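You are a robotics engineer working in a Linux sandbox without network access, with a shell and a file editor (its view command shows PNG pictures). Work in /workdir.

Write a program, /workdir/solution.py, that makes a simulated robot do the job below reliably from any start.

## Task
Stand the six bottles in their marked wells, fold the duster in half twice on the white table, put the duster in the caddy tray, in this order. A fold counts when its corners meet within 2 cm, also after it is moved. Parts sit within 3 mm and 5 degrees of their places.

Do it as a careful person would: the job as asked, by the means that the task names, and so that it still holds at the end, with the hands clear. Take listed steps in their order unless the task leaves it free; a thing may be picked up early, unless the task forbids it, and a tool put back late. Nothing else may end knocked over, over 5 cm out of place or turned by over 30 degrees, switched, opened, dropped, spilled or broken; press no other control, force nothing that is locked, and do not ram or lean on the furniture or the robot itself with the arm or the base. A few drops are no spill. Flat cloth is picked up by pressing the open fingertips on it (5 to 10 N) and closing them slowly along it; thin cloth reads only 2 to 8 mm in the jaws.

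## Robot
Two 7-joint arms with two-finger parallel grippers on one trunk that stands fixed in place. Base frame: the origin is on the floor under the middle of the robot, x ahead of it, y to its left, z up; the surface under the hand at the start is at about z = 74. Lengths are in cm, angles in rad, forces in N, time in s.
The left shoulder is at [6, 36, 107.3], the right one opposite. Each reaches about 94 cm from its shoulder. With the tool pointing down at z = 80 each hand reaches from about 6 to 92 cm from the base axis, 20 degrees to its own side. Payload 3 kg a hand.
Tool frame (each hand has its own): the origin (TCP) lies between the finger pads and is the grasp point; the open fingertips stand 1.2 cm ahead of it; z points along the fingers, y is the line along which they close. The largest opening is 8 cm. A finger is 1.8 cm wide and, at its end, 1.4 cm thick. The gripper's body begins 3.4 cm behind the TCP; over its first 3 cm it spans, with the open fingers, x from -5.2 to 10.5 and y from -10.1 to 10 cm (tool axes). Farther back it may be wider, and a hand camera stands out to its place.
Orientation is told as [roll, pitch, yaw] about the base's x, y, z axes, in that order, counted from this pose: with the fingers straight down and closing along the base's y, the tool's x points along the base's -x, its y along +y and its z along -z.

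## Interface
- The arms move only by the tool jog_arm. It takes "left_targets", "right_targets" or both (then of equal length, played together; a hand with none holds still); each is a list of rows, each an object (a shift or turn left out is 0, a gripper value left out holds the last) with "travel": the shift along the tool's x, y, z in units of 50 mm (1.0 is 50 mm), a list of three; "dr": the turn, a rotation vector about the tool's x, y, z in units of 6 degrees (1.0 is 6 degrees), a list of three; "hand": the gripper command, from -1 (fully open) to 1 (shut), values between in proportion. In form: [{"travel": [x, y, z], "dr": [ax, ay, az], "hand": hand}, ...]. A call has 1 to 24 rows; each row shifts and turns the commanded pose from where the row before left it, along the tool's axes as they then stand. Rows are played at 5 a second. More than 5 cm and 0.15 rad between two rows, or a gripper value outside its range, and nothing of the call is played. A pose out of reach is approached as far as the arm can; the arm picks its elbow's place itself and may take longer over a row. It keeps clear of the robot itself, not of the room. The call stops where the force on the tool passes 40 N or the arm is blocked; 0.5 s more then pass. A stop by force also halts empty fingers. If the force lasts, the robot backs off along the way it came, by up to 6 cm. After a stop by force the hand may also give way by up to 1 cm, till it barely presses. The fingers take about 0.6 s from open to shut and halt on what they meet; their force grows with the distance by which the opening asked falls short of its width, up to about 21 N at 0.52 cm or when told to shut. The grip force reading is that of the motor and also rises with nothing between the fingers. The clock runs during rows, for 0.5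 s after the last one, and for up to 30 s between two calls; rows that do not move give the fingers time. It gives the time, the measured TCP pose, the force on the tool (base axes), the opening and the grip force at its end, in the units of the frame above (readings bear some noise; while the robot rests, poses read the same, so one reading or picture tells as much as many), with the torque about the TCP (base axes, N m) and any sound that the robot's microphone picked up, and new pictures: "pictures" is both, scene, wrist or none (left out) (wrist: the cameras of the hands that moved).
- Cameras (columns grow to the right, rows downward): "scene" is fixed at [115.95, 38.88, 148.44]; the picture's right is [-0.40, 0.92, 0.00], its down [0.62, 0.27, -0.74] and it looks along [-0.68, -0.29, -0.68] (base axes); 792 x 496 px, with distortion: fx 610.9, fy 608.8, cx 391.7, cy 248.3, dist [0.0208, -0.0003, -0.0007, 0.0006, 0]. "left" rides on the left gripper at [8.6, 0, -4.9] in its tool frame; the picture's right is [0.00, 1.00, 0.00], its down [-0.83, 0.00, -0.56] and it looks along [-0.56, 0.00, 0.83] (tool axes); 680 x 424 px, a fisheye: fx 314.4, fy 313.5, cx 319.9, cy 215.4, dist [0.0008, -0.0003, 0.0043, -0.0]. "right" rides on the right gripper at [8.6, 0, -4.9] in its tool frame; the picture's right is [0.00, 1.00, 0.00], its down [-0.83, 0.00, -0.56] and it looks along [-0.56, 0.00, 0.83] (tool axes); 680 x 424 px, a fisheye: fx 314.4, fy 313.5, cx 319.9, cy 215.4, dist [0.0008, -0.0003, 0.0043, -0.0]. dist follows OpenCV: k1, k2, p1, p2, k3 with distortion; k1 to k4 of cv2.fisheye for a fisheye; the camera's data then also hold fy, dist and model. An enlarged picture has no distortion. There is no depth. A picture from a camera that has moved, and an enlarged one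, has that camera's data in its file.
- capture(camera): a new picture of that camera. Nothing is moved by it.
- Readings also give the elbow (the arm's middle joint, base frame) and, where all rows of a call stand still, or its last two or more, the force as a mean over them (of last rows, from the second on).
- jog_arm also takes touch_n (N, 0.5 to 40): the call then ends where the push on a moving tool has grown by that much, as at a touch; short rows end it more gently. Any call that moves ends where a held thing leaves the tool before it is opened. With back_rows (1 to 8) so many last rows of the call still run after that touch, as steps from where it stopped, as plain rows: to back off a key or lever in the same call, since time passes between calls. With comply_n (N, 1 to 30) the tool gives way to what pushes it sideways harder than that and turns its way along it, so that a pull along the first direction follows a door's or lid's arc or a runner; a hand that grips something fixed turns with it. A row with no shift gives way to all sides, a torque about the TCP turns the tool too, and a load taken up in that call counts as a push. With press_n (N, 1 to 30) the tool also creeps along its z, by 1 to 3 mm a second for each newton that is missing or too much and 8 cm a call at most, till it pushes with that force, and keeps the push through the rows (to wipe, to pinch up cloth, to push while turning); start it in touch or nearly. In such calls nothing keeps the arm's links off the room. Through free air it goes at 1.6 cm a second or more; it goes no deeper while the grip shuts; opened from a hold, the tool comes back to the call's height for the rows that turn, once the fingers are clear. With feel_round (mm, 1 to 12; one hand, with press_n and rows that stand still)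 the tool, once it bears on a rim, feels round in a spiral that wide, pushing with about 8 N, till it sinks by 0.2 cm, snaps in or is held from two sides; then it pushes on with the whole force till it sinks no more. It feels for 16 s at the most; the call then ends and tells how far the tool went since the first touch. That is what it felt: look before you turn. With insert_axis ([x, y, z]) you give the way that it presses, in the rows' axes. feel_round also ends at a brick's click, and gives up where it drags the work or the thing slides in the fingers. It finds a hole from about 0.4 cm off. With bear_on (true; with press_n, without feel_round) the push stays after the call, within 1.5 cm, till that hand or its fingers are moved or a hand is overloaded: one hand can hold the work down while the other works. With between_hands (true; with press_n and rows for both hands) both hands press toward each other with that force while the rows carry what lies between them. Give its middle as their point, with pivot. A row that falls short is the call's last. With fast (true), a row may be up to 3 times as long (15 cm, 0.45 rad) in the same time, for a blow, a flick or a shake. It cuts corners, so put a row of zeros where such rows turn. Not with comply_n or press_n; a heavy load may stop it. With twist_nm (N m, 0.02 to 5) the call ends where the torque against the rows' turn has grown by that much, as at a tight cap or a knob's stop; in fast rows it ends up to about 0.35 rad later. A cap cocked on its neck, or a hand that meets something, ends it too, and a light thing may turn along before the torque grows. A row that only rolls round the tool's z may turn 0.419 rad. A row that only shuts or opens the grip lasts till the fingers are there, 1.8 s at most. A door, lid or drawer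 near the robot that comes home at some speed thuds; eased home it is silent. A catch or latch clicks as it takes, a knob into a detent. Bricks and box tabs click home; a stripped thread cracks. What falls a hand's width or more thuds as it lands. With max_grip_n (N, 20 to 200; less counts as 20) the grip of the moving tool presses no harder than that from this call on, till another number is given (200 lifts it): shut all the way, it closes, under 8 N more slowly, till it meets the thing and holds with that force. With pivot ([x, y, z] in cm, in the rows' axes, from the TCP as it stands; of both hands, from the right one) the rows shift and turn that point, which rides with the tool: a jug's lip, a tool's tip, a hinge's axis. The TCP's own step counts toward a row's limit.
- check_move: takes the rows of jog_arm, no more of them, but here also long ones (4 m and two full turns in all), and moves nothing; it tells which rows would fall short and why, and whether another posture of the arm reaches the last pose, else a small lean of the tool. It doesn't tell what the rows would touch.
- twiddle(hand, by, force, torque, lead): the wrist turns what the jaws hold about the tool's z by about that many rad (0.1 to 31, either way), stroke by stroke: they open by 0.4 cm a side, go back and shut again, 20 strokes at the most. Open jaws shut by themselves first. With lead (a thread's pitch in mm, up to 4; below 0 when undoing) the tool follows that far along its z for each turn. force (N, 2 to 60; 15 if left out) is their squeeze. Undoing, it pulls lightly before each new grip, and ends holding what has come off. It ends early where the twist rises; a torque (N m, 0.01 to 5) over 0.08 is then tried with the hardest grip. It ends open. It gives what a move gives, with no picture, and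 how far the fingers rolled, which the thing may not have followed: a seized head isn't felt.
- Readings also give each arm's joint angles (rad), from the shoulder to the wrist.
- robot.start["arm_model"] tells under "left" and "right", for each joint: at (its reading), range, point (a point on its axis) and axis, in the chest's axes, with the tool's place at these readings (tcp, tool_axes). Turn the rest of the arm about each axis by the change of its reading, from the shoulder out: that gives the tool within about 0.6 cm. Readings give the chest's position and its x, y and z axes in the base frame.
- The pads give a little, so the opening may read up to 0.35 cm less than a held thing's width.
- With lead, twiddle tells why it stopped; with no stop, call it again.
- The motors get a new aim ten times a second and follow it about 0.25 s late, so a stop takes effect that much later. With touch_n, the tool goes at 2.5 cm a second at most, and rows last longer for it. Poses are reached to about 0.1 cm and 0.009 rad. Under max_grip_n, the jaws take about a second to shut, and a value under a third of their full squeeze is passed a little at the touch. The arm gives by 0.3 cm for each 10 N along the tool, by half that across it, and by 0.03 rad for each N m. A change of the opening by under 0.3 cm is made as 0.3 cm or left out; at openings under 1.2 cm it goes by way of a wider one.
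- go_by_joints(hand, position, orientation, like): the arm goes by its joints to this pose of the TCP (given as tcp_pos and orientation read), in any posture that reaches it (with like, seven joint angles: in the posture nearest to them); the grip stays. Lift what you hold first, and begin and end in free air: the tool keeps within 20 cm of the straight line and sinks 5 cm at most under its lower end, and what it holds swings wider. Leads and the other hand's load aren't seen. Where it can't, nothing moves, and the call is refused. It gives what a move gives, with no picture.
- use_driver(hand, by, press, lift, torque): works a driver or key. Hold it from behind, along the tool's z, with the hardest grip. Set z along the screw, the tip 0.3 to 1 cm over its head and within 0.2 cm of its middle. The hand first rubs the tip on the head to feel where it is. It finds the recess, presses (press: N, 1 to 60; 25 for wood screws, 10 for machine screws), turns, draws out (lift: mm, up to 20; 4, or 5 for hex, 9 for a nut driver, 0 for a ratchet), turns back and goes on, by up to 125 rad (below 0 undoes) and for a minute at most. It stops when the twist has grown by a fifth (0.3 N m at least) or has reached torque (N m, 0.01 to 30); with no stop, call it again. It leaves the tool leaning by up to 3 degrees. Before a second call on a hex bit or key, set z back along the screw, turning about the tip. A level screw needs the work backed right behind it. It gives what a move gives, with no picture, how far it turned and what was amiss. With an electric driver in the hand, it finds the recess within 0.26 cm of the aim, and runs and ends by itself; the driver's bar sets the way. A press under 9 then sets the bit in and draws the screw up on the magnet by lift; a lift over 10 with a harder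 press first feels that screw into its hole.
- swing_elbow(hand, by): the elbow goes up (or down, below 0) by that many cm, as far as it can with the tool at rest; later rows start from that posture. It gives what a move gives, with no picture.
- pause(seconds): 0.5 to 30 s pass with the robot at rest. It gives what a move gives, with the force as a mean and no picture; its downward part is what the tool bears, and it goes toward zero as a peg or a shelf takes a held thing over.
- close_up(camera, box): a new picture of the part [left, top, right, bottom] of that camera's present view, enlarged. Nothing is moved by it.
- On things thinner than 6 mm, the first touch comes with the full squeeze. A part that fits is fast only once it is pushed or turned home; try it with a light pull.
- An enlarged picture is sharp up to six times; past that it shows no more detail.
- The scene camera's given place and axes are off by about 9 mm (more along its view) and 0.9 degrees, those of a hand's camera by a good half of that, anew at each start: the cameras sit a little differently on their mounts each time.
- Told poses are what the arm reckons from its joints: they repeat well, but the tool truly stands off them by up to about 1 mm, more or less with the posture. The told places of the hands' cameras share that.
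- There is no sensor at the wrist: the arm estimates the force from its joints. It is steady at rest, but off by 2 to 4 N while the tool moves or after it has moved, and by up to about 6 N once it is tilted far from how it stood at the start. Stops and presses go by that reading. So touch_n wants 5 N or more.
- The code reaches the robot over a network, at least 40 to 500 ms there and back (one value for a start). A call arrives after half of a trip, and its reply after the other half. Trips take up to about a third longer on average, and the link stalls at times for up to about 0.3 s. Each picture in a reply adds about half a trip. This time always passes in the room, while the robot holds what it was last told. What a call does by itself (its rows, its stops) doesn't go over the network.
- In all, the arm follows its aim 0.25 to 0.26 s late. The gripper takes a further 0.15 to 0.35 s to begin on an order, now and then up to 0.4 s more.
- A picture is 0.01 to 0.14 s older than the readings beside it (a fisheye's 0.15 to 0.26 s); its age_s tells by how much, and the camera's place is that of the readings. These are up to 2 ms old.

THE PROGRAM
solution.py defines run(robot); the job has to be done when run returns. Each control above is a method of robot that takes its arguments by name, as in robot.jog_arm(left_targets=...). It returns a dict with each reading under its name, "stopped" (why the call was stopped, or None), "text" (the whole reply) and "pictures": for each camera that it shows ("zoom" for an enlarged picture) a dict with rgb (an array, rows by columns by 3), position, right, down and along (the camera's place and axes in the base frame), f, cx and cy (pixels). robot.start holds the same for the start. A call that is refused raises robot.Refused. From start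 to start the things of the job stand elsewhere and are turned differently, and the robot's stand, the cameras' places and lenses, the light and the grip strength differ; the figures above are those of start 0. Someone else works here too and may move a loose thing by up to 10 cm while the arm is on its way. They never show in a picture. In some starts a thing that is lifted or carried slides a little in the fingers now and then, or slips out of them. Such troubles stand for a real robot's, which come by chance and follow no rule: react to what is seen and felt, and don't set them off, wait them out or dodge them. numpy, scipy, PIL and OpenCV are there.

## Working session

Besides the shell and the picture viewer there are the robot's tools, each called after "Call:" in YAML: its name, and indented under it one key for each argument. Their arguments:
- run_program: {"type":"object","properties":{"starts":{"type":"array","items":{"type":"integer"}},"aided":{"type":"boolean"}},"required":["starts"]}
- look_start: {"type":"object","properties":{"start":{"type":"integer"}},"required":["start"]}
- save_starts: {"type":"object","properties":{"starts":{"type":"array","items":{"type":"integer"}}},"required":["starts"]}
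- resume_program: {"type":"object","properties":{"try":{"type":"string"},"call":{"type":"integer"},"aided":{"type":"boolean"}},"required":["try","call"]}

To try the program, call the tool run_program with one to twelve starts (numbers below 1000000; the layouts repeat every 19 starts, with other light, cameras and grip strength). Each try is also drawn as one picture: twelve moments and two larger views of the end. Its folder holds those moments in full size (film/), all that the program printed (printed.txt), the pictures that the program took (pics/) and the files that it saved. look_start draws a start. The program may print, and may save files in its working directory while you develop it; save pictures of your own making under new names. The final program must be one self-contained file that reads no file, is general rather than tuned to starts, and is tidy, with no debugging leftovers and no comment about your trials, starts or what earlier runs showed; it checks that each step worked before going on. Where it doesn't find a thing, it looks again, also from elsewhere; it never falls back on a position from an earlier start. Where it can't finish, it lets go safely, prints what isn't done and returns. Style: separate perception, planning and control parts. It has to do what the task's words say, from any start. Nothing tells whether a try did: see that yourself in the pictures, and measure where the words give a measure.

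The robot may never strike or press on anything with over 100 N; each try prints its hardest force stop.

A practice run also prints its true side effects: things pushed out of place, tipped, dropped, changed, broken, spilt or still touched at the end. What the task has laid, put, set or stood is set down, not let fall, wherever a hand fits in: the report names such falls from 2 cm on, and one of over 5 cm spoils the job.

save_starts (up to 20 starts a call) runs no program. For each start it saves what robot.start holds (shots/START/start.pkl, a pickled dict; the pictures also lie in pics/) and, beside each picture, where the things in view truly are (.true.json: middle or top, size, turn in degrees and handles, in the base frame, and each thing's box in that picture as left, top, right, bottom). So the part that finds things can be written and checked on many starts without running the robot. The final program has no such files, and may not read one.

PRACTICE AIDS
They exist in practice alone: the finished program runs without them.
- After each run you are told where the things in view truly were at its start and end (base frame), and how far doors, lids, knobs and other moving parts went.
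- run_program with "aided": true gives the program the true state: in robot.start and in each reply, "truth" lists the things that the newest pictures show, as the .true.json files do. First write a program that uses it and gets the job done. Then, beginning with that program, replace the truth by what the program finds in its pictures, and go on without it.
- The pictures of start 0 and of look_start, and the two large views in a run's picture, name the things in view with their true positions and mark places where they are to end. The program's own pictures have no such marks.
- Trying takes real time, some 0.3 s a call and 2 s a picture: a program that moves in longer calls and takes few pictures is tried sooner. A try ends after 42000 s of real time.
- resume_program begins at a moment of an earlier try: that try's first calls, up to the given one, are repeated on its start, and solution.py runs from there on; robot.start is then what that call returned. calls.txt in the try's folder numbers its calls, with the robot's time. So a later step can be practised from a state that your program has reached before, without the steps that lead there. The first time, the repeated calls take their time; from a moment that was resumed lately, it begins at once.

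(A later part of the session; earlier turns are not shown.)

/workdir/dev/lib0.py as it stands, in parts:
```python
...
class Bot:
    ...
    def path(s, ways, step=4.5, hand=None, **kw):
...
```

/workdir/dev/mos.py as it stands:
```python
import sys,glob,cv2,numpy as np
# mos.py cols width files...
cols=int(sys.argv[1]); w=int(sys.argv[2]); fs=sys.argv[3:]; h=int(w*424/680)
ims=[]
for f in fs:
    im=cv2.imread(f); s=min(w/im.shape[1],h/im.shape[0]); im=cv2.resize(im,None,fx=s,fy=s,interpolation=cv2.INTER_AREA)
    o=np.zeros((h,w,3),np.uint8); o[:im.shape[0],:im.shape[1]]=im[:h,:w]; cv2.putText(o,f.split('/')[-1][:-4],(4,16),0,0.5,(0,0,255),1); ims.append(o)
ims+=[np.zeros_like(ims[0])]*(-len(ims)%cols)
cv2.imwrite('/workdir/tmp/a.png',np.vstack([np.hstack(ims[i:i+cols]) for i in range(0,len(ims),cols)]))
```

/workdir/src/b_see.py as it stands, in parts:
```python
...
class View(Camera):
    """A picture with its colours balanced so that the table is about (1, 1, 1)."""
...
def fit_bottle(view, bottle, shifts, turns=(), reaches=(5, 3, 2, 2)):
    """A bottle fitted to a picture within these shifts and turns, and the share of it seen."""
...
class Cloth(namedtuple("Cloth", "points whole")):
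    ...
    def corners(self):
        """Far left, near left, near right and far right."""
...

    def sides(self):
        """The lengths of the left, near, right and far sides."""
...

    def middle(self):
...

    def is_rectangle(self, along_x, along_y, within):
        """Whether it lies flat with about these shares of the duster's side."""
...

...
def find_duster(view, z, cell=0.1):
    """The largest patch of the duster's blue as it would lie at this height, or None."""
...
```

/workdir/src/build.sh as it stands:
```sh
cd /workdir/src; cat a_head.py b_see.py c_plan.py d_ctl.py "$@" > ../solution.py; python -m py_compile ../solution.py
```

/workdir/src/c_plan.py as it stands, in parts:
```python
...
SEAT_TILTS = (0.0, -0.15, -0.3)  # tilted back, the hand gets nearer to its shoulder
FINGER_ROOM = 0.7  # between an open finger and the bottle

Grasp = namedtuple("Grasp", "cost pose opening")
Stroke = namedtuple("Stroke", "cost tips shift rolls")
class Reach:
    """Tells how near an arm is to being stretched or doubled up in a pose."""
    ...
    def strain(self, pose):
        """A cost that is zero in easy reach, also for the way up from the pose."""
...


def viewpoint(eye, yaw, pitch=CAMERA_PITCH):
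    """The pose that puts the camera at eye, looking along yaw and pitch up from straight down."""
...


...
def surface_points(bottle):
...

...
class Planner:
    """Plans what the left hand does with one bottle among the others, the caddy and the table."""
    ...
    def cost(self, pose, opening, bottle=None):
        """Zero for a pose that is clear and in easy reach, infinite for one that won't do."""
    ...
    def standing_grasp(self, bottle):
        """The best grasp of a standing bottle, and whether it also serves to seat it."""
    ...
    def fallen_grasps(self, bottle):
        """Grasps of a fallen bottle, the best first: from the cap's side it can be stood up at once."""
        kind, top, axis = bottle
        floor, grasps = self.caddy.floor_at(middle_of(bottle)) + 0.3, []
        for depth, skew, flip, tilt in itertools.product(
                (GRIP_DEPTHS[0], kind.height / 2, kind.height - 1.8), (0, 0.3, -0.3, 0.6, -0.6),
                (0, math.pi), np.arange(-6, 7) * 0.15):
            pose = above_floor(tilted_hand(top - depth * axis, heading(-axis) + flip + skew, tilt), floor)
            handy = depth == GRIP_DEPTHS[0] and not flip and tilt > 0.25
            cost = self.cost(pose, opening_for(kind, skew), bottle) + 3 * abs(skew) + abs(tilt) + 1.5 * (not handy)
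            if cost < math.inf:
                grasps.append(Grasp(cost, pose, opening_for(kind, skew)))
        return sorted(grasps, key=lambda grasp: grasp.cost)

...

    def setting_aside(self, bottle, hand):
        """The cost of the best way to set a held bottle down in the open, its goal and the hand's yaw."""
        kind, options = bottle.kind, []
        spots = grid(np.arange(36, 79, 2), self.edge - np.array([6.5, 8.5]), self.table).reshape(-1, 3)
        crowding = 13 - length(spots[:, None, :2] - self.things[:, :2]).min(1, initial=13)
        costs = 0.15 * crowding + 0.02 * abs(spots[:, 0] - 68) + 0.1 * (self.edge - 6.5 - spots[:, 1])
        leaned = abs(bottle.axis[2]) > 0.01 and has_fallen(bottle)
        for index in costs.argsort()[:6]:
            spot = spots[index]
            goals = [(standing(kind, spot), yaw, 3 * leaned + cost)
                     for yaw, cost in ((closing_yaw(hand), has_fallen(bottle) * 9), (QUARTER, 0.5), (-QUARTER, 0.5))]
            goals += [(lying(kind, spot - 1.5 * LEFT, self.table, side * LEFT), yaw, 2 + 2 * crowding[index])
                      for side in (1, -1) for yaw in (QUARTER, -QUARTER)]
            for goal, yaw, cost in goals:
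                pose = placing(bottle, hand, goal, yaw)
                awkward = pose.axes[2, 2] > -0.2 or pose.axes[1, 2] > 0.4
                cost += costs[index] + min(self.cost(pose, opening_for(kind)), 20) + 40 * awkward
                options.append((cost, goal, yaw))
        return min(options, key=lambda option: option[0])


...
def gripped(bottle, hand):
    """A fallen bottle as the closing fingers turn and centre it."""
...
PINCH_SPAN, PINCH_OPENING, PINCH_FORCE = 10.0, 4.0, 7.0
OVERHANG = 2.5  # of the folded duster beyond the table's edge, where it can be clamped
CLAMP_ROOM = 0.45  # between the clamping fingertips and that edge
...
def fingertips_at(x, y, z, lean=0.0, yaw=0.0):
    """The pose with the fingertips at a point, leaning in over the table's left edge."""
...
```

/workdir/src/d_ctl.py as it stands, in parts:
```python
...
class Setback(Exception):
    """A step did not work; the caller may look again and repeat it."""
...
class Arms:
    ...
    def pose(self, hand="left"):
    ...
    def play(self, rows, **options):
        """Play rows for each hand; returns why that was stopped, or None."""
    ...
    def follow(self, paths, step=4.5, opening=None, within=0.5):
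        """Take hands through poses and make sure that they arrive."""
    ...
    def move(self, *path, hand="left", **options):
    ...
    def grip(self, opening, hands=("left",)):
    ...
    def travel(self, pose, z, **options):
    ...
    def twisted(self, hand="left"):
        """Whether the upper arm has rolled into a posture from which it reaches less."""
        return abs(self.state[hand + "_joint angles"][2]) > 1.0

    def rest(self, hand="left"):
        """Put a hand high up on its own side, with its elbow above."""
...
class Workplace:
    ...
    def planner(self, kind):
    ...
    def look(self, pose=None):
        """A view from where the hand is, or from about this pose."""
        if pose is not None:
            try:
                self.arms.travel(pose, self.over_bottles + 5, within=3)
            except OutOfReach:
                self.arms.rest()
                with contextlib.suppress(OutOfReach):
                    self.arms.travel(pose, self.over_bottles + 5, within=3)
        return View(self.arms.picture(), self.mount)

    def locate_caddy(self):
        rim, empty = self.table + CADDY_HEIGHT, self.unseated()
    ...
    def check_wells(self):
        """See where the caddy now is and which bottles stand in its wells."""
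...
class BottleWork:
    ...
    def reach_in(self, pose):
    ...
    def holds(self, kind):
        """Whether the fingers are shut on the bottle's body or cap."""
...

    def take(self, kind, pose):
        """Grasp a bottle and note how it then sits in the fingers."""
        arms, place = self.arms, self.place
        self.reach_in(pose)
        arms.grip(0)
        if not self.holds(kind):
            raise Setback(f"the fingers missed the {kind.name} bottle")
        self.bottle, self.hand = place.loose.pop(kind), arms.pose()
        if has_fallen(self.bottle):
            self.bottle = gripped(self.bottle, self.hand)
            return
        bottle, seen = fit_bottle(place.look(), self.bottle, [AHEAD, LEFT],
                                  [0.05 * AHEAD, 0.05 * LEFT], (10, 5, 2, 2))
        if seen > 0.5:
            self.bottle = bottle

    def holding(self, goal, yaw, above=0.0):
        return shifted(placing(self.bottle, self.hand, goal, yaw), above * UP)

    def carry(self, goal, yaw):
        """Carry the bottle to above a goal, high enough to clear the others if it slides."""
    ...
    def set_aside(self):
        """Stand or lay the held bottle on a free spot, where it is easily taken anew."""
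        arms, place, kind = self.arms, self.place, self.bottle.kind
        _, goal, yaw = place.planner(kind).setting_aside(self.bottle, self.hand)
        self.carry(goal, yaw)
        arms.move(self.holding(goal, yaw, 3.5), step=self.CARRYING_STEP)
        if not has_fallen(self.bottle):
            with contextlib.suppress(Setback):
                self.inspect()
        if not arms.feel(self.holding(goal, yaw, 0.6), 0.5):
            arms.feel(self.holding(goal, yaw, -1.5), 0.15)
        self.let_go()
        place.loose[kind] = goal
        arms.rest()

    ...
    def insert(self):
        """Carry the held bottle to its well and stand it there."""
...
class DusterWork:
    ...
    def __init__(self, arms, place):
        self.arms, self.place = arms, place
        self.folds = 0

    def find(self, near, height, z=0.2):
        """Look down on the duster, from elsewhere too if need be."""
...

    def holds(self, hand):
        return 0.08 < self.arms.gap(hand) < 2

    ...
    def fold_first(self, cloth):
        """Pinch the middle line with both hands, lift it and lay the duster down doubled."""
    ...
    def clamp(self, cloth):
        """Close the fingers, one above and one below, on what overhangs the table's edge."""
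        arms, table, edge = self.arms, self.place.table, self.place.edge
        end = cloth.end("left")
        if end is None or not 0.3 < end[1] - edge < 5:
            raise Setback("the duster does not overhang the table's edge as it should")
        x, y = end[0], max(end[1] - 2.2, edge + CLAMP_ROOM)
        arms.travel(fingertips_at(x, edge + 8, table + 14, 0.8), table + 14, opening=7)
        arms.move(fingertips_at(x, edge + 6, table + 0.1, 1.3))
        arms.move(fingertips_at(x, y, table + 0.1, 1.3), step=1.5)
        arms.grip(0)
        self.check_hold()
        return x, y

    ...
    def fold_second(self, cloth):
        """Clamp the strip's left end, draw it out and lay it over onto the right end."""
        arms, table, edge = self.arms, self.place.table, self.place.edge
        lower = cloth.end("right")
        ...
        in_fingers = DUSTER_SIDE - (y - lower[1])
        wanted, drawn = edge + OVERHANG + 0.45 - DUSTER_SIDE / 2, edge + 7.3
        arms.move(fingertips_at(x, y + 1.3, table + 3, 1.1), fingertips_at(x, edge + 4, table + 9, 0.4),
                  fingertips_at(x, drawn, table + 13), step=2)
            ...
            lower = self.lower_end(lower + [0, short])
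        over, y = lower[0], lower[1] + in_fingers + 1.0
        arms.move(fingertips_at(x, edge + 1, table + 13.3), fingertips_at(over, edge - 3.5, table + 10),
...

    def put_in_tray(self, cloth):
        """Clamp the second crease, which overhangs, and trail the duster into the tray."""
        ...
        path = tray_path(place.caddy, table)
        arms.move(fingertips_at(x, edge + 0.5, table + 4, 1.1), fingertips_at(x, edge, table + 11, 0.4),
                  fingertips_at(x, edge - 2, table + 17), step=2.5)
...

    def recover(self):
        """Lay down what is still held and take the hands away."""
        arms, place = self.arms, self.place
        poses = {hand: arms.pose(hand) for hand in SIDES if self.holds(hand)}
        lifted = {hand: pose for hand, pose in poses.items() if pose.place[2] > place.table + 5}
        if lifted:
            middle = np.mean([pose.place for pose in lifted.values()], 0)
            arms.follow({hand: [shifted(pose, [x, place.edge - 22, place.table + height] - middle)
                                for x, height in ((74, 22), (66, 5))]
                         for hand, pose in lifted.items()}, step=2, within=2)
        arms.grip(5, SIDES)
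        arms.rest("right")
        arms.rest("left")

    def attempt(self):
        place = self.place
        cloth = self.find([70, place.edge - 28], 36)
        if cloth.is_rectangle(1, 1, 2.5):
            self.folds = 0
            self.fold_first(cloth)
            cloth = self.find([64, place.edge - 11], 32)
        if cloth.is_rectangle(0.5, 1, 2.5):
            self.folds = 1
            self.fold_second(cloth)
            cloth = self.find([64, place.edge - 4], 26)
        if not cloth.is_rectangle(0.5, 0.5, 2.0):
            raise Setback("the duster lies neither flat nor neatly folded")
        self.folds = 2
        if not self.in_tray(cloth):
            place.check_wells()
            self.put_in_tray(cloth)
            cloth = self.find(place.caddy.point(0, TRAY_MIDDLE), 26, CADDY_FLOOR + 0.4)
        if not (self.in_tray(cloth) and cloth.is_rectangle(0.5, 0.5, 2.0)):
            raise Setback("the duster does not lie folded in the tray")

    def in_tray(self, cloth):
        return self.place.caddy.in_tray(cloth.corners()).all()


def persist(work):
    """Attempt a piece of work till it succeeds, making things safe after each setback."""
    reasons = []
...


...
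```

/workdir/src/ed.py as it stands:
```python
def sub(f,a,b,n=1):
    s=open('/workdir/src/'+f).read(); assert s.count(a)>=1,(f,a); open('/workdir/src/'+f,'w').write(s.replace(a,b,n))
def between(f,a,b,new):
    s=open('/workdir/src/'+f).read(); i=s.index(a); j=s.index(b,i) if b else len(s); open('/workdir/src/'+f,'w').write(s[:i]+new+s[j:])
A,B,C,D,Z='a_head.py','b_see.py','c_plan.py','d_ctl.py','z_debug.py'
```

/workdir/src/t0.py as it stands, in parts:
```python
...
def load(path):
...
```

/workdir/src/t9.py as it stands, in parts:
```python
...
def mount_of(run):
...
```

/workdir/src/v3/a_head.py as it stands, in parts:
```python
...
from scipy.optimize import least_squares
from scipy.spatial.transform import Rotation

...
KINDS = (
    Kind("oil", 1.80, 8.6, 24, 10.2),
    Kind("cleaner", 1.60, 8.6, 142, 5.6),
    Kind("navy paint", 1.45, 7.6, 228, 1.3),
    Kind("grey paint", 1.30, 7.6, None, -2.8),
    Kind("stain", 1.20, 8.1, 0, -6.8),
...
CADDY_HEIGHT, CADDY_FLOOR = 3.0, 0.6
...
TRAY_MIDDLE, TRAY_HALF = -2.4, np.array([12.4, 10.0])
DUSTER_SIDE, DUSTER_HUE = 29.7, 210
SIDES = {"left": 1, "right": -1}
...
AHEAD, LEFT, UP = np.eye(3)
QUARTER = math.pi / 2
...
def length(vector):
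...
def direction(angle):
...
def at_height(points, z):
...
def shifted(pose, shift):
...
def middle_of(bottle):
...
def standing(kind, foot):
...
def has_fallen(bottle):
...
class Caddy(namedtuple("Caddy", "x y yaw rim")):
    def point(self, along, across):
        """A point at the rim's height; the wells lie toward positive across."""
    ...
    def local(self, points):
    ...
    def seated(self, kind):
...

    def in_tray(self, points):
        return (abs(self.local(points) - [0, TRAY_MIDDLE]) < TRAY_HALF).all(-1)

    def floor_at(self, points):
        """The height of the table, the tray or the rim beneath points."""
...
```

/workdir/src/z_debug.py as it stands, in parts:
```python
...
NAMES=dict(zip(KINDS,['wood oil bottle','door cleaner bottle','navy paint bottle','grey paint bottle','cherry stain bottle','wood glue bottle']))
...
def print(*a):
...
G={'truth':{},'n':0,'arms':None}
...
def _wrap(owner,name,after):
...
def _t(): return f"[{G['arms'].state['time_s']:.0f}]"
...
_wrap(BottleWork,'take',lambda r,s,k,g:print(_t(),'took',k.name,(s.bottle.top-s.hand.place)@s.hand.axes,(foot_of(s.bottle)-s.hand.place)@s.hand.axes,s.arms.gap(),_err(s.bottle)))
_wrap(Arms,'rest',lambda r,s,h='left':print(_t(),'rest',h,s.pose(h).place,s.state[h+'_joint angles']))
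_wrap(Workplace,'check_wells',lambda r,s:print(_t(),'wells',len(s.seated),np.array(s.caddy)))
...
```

View /workdir/tmp/a.png

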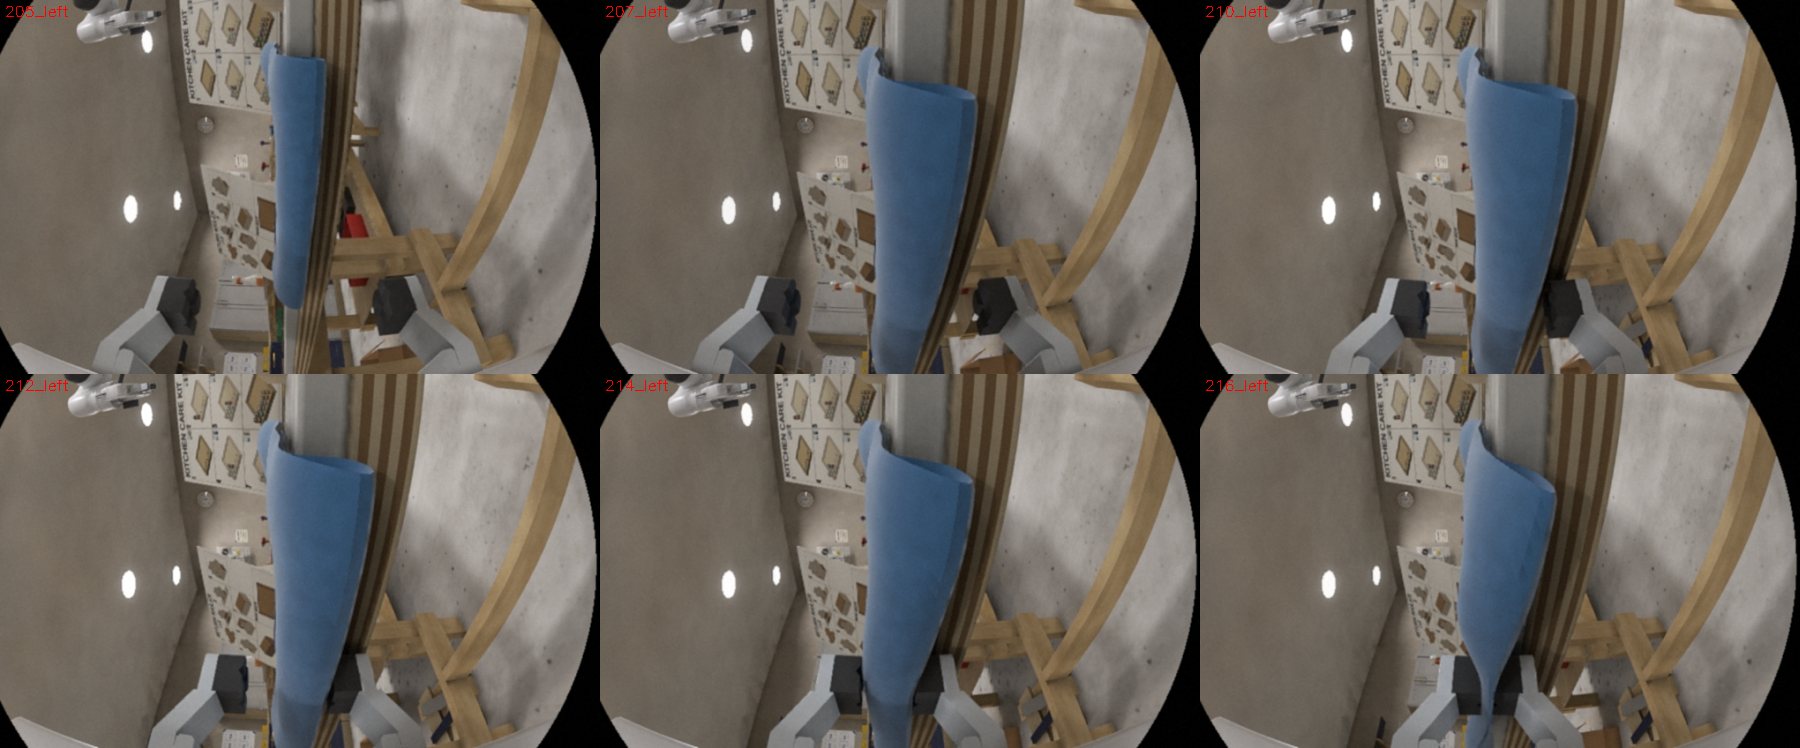

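```bash
cd /workdir/src; sh build.sh z_debug.py; cat > t18.py <<'E'
from t9 import *
run='041_start3804'; m=mount_of(run); fs=sorted(glob.glob(f'../runs/{run}/pics/*left.png'))[-21:-15]
for f in fs:
    v=View(load(f),m); c=find_duster(v,74.2); print(f[-12:],v.place,c and (c.middle(),c.sides(),c.whole))
import os; os.system('cd /workdir; python dev/mos.py 3 480 '+' '.join(f[3:] for f in fs))
E
python t18.py
```

```text
207_left.png [ 30.05   5.58 100.03] (array([38.38,  4.23, 74.2 ]), array([15.65, 14.02, 15.09, 14.75]), True)
215_left.png [ 57.22   4.86 110.04] None
217_left.png [ 57.2    4.69 110.09] None
219_left.png [ 47.17  12.89 110.03] (array([41.6 ,  3.49, 74.2 ]), array([ 8.44, 14.69,  6.4 , 14.65]), False)
221_left.png [ 38.82  11.41 110.13] (array([38.05,  4.11, 74.2 ]), array([15.54, 13.83, 14.68, 14.62]), False)
223_left.png [  0.26   3.7  110.03] (array([39.18,  4.27, 74.2 ]), array([15.16, 13.45, 14.62, 14.26]), True)
```

View /workdir/tmp/a.png

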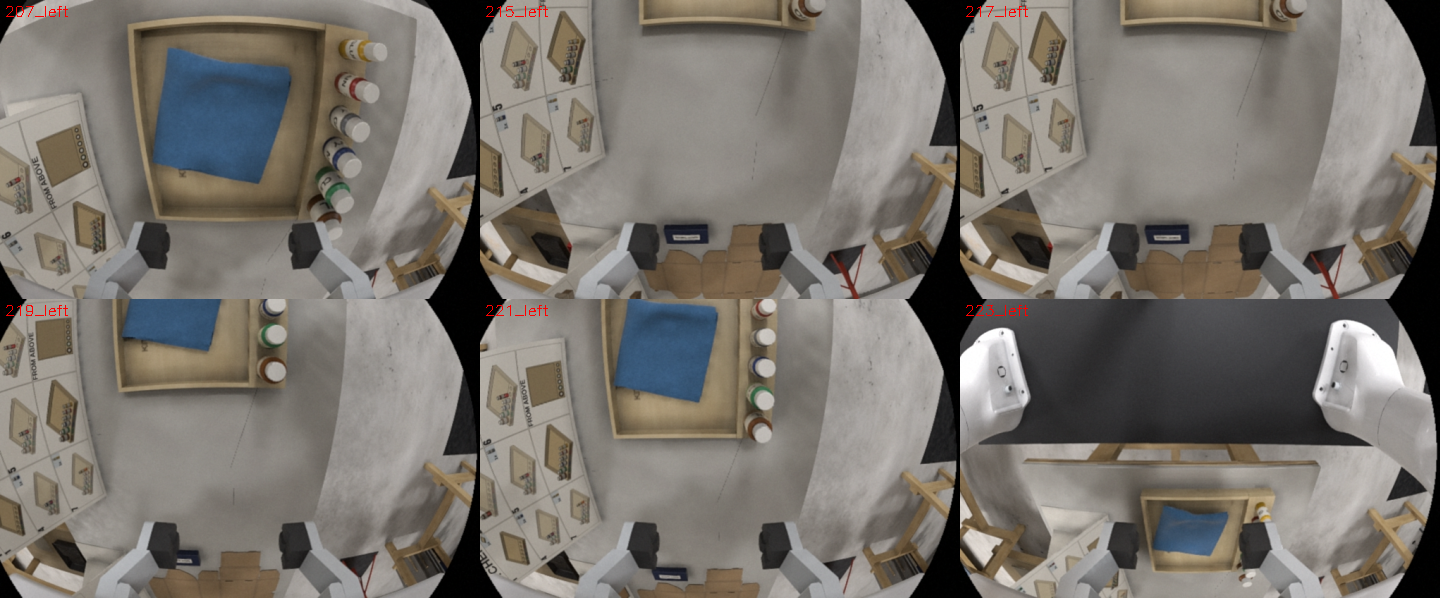

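```bash
cd /workdir/src; mkdir -p v4; cp a_head.py b_see.py c_plan.py d_ctl.py v4/; cat > /tmp/e.py <<'E'
import sys; sys.path.insert(0,'/workdir/src')
from ed import *
sub(A,'from scipy.spatial.transform','from scipy.spatial import KDTree\nfrom scipy.spatial.transform')
sub(A,'''    def in_tray(self, points):
        return (abs(self.local(points) - [0, TRAY_MIDDLE]) < TRAY_HALF).all(-1)
''','''    def in_tray(self, points, within=0.0):
        return (abs(self.local(points) - [0, TRAY_MIDDLE]) < TRAY_HALF + within).all(-1)
''')
sub(C,'OVERHANG = 2.5  #','OVERHANG = 2.15  #')
sub(C,'''FINGER_ROOM = 0.7  # between an open finger and the bottle
''','''FINGER_ROOM = 0.7  # between an open finger and the bottle
OFF_TABLE = 2.5  # how far a bottle is raised while it is near the table's edge
''')
sub(C,'self.caddy.floor_at(middle_of(bottle)) + 0.3, []','self.caddy.floor_at(middle_of(bottle)) + 0.45, []')
sub(C,'''    def setting_aside(self''','''    def way_inward(self, bottle, hand):
        """A clear, level shift that takes a held bottle in from the edge, over which it could fall."""
        things, points = KDTree(self.things), surface_points(bottle) + OFF_TABLE * UP
        hand, opening = shifted(hand, OFF_TABLE * UP), 2 * bottle.kind.radius
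        room = min(1.2, things.query(points)[0].min() - 0.05)
        inside, shifts = self.edge - middle_of(bottle)[1], [np.zeros(3)]
        for way in direction(np.radians(np.arange(-160, -19, 10))):
            for shift in np.arange(1, 22)[:, None] * way:
                if (things.query(points + shift)[0].min() < room or (bottle.top + shift)[0] > 90
                        or self.cost(shifted(hand, shift), opening) > 3 + self.reach.strain(hand)):
                    break
                shifts.append(shift)
        return min(shifts, key=lambda shift: max(20 - inside + shift[1], 0) + 0.25 * length(shift) + 0.1 * shift[0])

    def setting_aside(self''')

sub(D,'abs(self.state[hand + "_joint angles"][2]) > 1.0','abs(self.state[hand + "_joint angles"][2]) > 0.8')
between(D,'    def take(self, kind, pose):','    def holding(','''    def take(self, kind, pose):
        """Grasp a bottle, note how it then sits in the fingers and bring it in from the edge."""
        arms, place = self.arms, self.place
        self.reach_in(pose)
        arms.grip(0)
        if not self.holds(kind):
            raise Setback(f"the fingers missed the {kind.name} bottle")
        self.bottle, self.hand = place.loose.pop(kind), arms.pose()
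        if has_fallen(self.bottle):
            self.bottle = gripped(self.bottle, self.hand)
        else:
            bottle, seen = fit_bottle(place.look(), self.bottle, [AHEAD, LEFT],
                                      [0.05 * AHEAD, 0.05 * LEFT], (10, 5, 2, 2))
            self.bottle = bottle if seen > 0.5 else self.bottle
        inward, raised = place.planner(kind).way_inward(self.bottle, self.hand), shifted(self.hand, OFF_TABLE * UP)
        arms.move(raised, raised, shifted(raised, inward), step=self.CARRYING_STEP, within=1.5)

''')
sub(D,'''        _, goal, yaw = place.planner(kind).setting_aside(self.bottle, self.hand)
        self.carry(goal, yaw)
        arms.move(self.holding(goal, yaw, 3.5), step=self.CARRYING_STEP)
''','''        planner = place.planner(kind)
        _, goal, yaw = planner.setting_aside(self.bottle, self.hand)
        inward, raised = planner.way_inward(goal, self.holding(goal, yaw)), self.holding(goal, yaw, OFF_TABLE + 1)
        self.carry(goal._replace(top=goal.top + inward), yaw)
        arms.move(shifted(raised, inward), raised, step=self.CARRYING_STEP)
''')
between(D,'''        self.folds = 0

    def find(''','    def holds(self, hand):','''        self.folds, self.spot = 0, None

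    def find(self, height, z=0.2):
        """Look down on the duster where it should lie, and elsewhere if it isn't there."""
        place = self.place
        spots = list(self.spot + np.array([(0, 0), (-12, 8), (12, 8), (0, -12), (-25, 0), (0, 0), (0, 0)]))
        for _ in range(len(spots)):
            x, y = spots.pop(0)
            eye = [max(x - 0.35 * height, 28), y, place.table + height]
            cloth = find_duster(place.look(viewpoint(eye, 0.0, 0.45)), place.table + z)
            if cloth is not None:
                self.spot = cloth.middle()[:2]
                if cloth.whole and length(self.spot - [x, y]) < 8:
                    return cloth
                spots.insert(0, self.spot)
        raise Setback("the duster was not found")

''')
sub(D,'''        arms.travel(fingertips_at(x, edge + 8, table + 14, 0.8), table + 14, opening=7)
        arms.move(fingertips_at(x, edge + 6, table + 0.1, 1.3))
        arms.move(fingertips_at(x, y, table + 0.1, 1.3), step=1.5)
        arms.grip(0)
''','''        arms.rest()
        arms.travel(fingertips_at(x, edge + 8, table + 14, 0.8), table + 14, opening=7)
        arms.move(fingertips_at(x, edge + 6, table + 0.1, QUARTER))
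        arms.move(fingertips_at(x, y, table + 0.1, QUARTER), step=1.5)
        arms.play({"left": [{"hand": 1 - gap / 4} for gap in (5, 4, 3.2, 2.5, 1.9, 1.3, 0)]})
''')
sub(D,'edge + OVERHANG + 0.45 - DUSTER_SIDE / 2, edge + 7.3','edge + OVERHANG + 0.45 - DUSTER_SIDE / 2, edge + 7.0')
sub(D,'in_fingers + 1.0','in_fingers + 0.9')
sub(D,'fingertips_at(x, y + 1.3, table + 3, 1.1)','fingertips_at(x, y + 1.3, table + 3, 1.25)')
sub(D,'fingertips_at(x, edge + 0.5, table + 4, 1.1)','fingertips_at(x, edge + 0.5, table + 4, 1.25)')
between(D,'''        """Lay down what is still held and take the hands away."""''','def persist','''        """Lay down what is still held and take the hands away."""
        arms, place = self.arms, self.place
        poses = {hand: arms.pose(hand) for hand in SIDES if self.holds(hand)}
        lifted = {hand: pose for hand, pose in poses.items() if pose.place[2] > place.table + 5}
        if lifted:
            middle = np.mean([pose.place for pose in lifted.values()], 0)
            for x, height in ((74, 22), (66, 5)):
                shift = [x, place.edge - 22, place.table + height] - middle
                with contextlib.suppress(OutOfReach):
                    arms.follow({hand: [shifted(pose, shift)] for hand, pose in lifted.items()}, step=2, within=2)
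        arms.grip(5, SIDES)
        arms.rest("right")
        arms.rest("left")

    def attempt(self):
        place = self.place
        if self.spot is None:
            self.spot = np.array([70, place.edge - 28])
        cloth = self.find(36)
        if cloth.is_rectangle(1, 1, 2.5):
            self.folds = 0
            self.fold_first(cloth)
            self.spot = np.array([64, place.edge - 11])
            cloth = self.find(32)
        if cloth.is_rectangle(0.5, 1, 2.5):
            self.folds = 1
            self.fold_second(cloth)
            self.spot = np.array([64, place.edge - 4])
            cloth = self.find(26)
        if not cloth.is_rectangle(0.5, 0.5, 2.8):
            raise Setback("the duster lies neither flat nor neatly folded")
        self.folds = 2
        if not self.in_tray(cloth):
            place.check_wells()
            self.put_in_tray(cloth)
            self.spot = place.caddy.point(0, TRAY_MIDDLE)[:2]
            cloth = self.find(26, CADDY_FLOOR + 0.4)
        if not (self.in_tray(cloth) and cloth.is_rectangle(0.5, 0.5, 2.8)):
            raise Setback("the duster does not lie folded in the tray")

    def in_tray(self, cloth):
        return self.place.caddy.in_tray(cloth.corners(), 0.7).all()


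''')
sub(Z,"_wrap(Arms,'rest',","_wrap(Planner,'way_inward',lambda r,s,b,h:print(_t(),'inward',r[:2],'to',round(s.edge-middle_of(b)[1]-r[1],1)))\n_wrap(Arms,'rest',")
E
python /tmp/e.py; sh build.sh z_debug.py; cat > t19.py <<'E'
from t9 import *
import pickle,json,time
S.G['arms']=type('a',(),{'state':{'time_s':0}})
for n in range(19):
    start=pickle.load(open(f'../shots/{n}/start.pkl','rb')); reach=Reach(start,'left')
    T={}
    for f in glob.glob(f'../shots/{n}/pics/*.true.json'):
        t=json.load(open(f)); T.update({x['name']:x for x in (t['things'] if isinstance(t,dict) else t)})
    y0=T['care caddy']['centre'][1]-3.3; c=Caddy(39.5,y0+3.3,0,77); edge=y0+28
    loose={k:standing(k,at_height(T[NAMES[k]]['centre'],74)) for k in KINDS if NAMES[k] in T}; seated=[]; out=[]; t0=time.time()
    while loose:
        P={k:Planner(reach,c,edge,[b for o,b in loose.items() if o!=k]+[c.seated(o) for o in seated]) for k in loose}
        o=[(g.cost+1.5*k.height+.01*b.top[0],k,g,d) for k,b in loose.items() for g,d in [P[k].standing_grasp(b)]]
        _,k,g,d=min(o,key=lambda x:x[0]); b=loose.pop(k); s=P[k].way_inward(b,g.pose); seated.append(k)
        out.append(f"{k.name[:2]}{'' if d else '*'}{b.top[0]:.0f}:{edge-b.top[1]:.0f}>{edge-b.top[1]-s[1]:.0f}({s[0]:+.0f})")
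    print(n,' '.join(out),round(time.time()-t0))
E
python t19.py; rm -f log.txt
```

```text
0 na31:8>8(-0) st54:6>20(+5) gl48:4>17(+16) oi64:8>20(-4) cl69:8>20(-2) gr80:9>20(-4) 2
1 na33:8>9(-1) gr77:6>20(-8) gl41:7>9(-0) oi58:9>20(-2) st64:5>20(-5) cl*88:13>20(-2) 2
2 gl41:6>9(-1) na61:4>20(-3) oi55:6>20(+2) cl71:9>20(-4) st79:9>21(-4) gr69:3>20(-6) 2
3 na39:5>9(-1) st62:5>21(-6) oi54:8>20(+7) cl70:8>20(-7) gl46:7>9(-0) gr*88:14>20(-2) 2
4 na44:7>9(-3) st57:10>21(+0) oi56:4>21(+3) cl72:4>20(-6) gl50:4>20(+13) gr*89:6>20(-5) 2
5 na42:5>9(-1) st34:3>9(-1) oi63:9>20(-4) cl71:5>20(-5) gl49:8>9(-1) gr*89:4>20(-9) 2
6 na44:6>9(-2) gr69:8>20(-4) oi35:6>8(-0) st58:7>20(-2) gl53:6>21(+5) cl84:6>20(-5) 2
7 gl48:4>9(-1) na43:6>9(-2) cl70:6>20(-5) st63:6>20(-5) oi57:10>21(+0) gr58:4>20(-3) 3
8 na36:7>9(-1) gl50:8>9(-0) st45:7>9(-1) oi66:7>20(-7) gr81:4>20(-13) cl84:9>20(-4) 2
9 na35:4>9(-1) gr84:7>20(-7) gl52:4>9(-3) cl58:9>20(-2) oi69:8>20(-2) st75:6>20(-8) 2
10 na43:4>9(-1) st64:8>20(-2) gl49:5>9(-1) oi54:6>21(+5) cl73:4>20(-9) gr*89:4>20(-9) 2
11 na41:5>9(-1) st62:6>21(-5) gl49:8>9(-0) oi57:3>20(+0) cl76:9>20(-4) gr*88:9>20(-4) 2
12 na26:5>20(-9) st56:6>21(+0) gl50:4>20(+13) cl41:7>9(-1) oi70:6>20(-8) gr78:5>20(-5) 2
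13 na34:6>9(-2) st76:6>20(-8) gl41:6>9(-2) oi59:9>20(-2) gr69:6>20(-5) cl*92:9>9(+0) 2
14 st42:8>9(-1) na36:5>9(-1) gl56:9>20(+0) oi64:6>20(-5) cl74:8>20(-2) gr*89:12>20(-3) 2
15 gr82:5>20(-8) gl49:4>9(-1) na44:4>9(-2) oi56:3>8(-4) cl70:6>20(-8) st57:9>20(-2) 2
16 gr83:4>20(-9) na30:7>10(-8) st66:3>20(-6) gl44:7>9(-1) oi71:7>20(-7) cl*89:18>20(-1) 2
17 na41:7>9(-0) gl49:5>18(+16) oi58:6>21(+0) cl66:6>20(-8) st77:8>20(-2) gr77:4>20(-9) 2Traceback (most recent call last):
  File "/workdir/src/t19.py", line 9, in <module>
    y0=T['care caddy']['centre'][1]-3.3; c=Caddy(39.5,y0+3.3,0,77); edge=y0+28
       ~^^^^^^^^^^^^^^
KeyError: 'care caddy'
```

```bash
cd /workdir/src; cat > /tmp/e.py <<'E'
import sys; sys.path.insert(0,'/workdir/src')
from ed import *
between(C,'    def way_inward(self','    def setting_aside(self','''    def way_inward(self, bottle, hand):
        """A clear, level shift that takes a held bottle in from the edge, over which it could fall."""
        things, points = KDTree(self.things), surface_points(bottle) + OFF_TABLE * UP
        hand, opening = shifted(hand, OFF_TABLE * UP), 2 * bottle.kind.radius
        room = min(1.2, things.query(points)[0].min() - 0.05)
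        (x, y, _), shifts = middle_of(bottle), [np.zeros(3)]
        for way in direction(np.radians(np.arange(-160, -19, 10))):
            for shift in np.arange(1, 22)[:, None] * way:
                if (not min(x, self.caddy.x) <= x + shift[0] <= max(x, 85)
                        or things.query(points + shift)[0].min() < room
                        or self.cost(shifted(hand, shift), opening) > 3 + self.reach.strain(hand)):
                    break
                shifts.append(shift)
        return min(shifts, key=lambda shift: max(y + shift[1] - self.edge + 20, 0)
                   + 0.25 * length(shift) + 0.1 * shift[0])

''')
E
python /tmp/e.py; sh build.sh z_debug.py; sed -i 's/range(19)/(1,12,13,16)/' t19.py; python t19.py; rm -f log.txt
```

```text
1 na33:8>9(+1) gr77:6>20(-8) gl41:7>9(-0) oi58:9>20(-2) st64:5>20(-5) cl*88:13>20(-2) 2
12 na26:5>9(+0) st56:6>21(+0) gl50:4>20(+13) cl41:7>9(-1) oi70:6>20(-8) gr78:5>20(-5) 2
13 na34:6>8(+0) st76:6>20(-8) gl41:6>9(+2) oi59:9>20(-2) gr69:6>20(-5) cl*92:9>20(-4) 2
16 gr83:4>20(-9) na30:7>9(+1) st66:3>20(-6) gl44:7>9(-1) oi71:7>20(-7) cl*89:18>20(-1) 2
```

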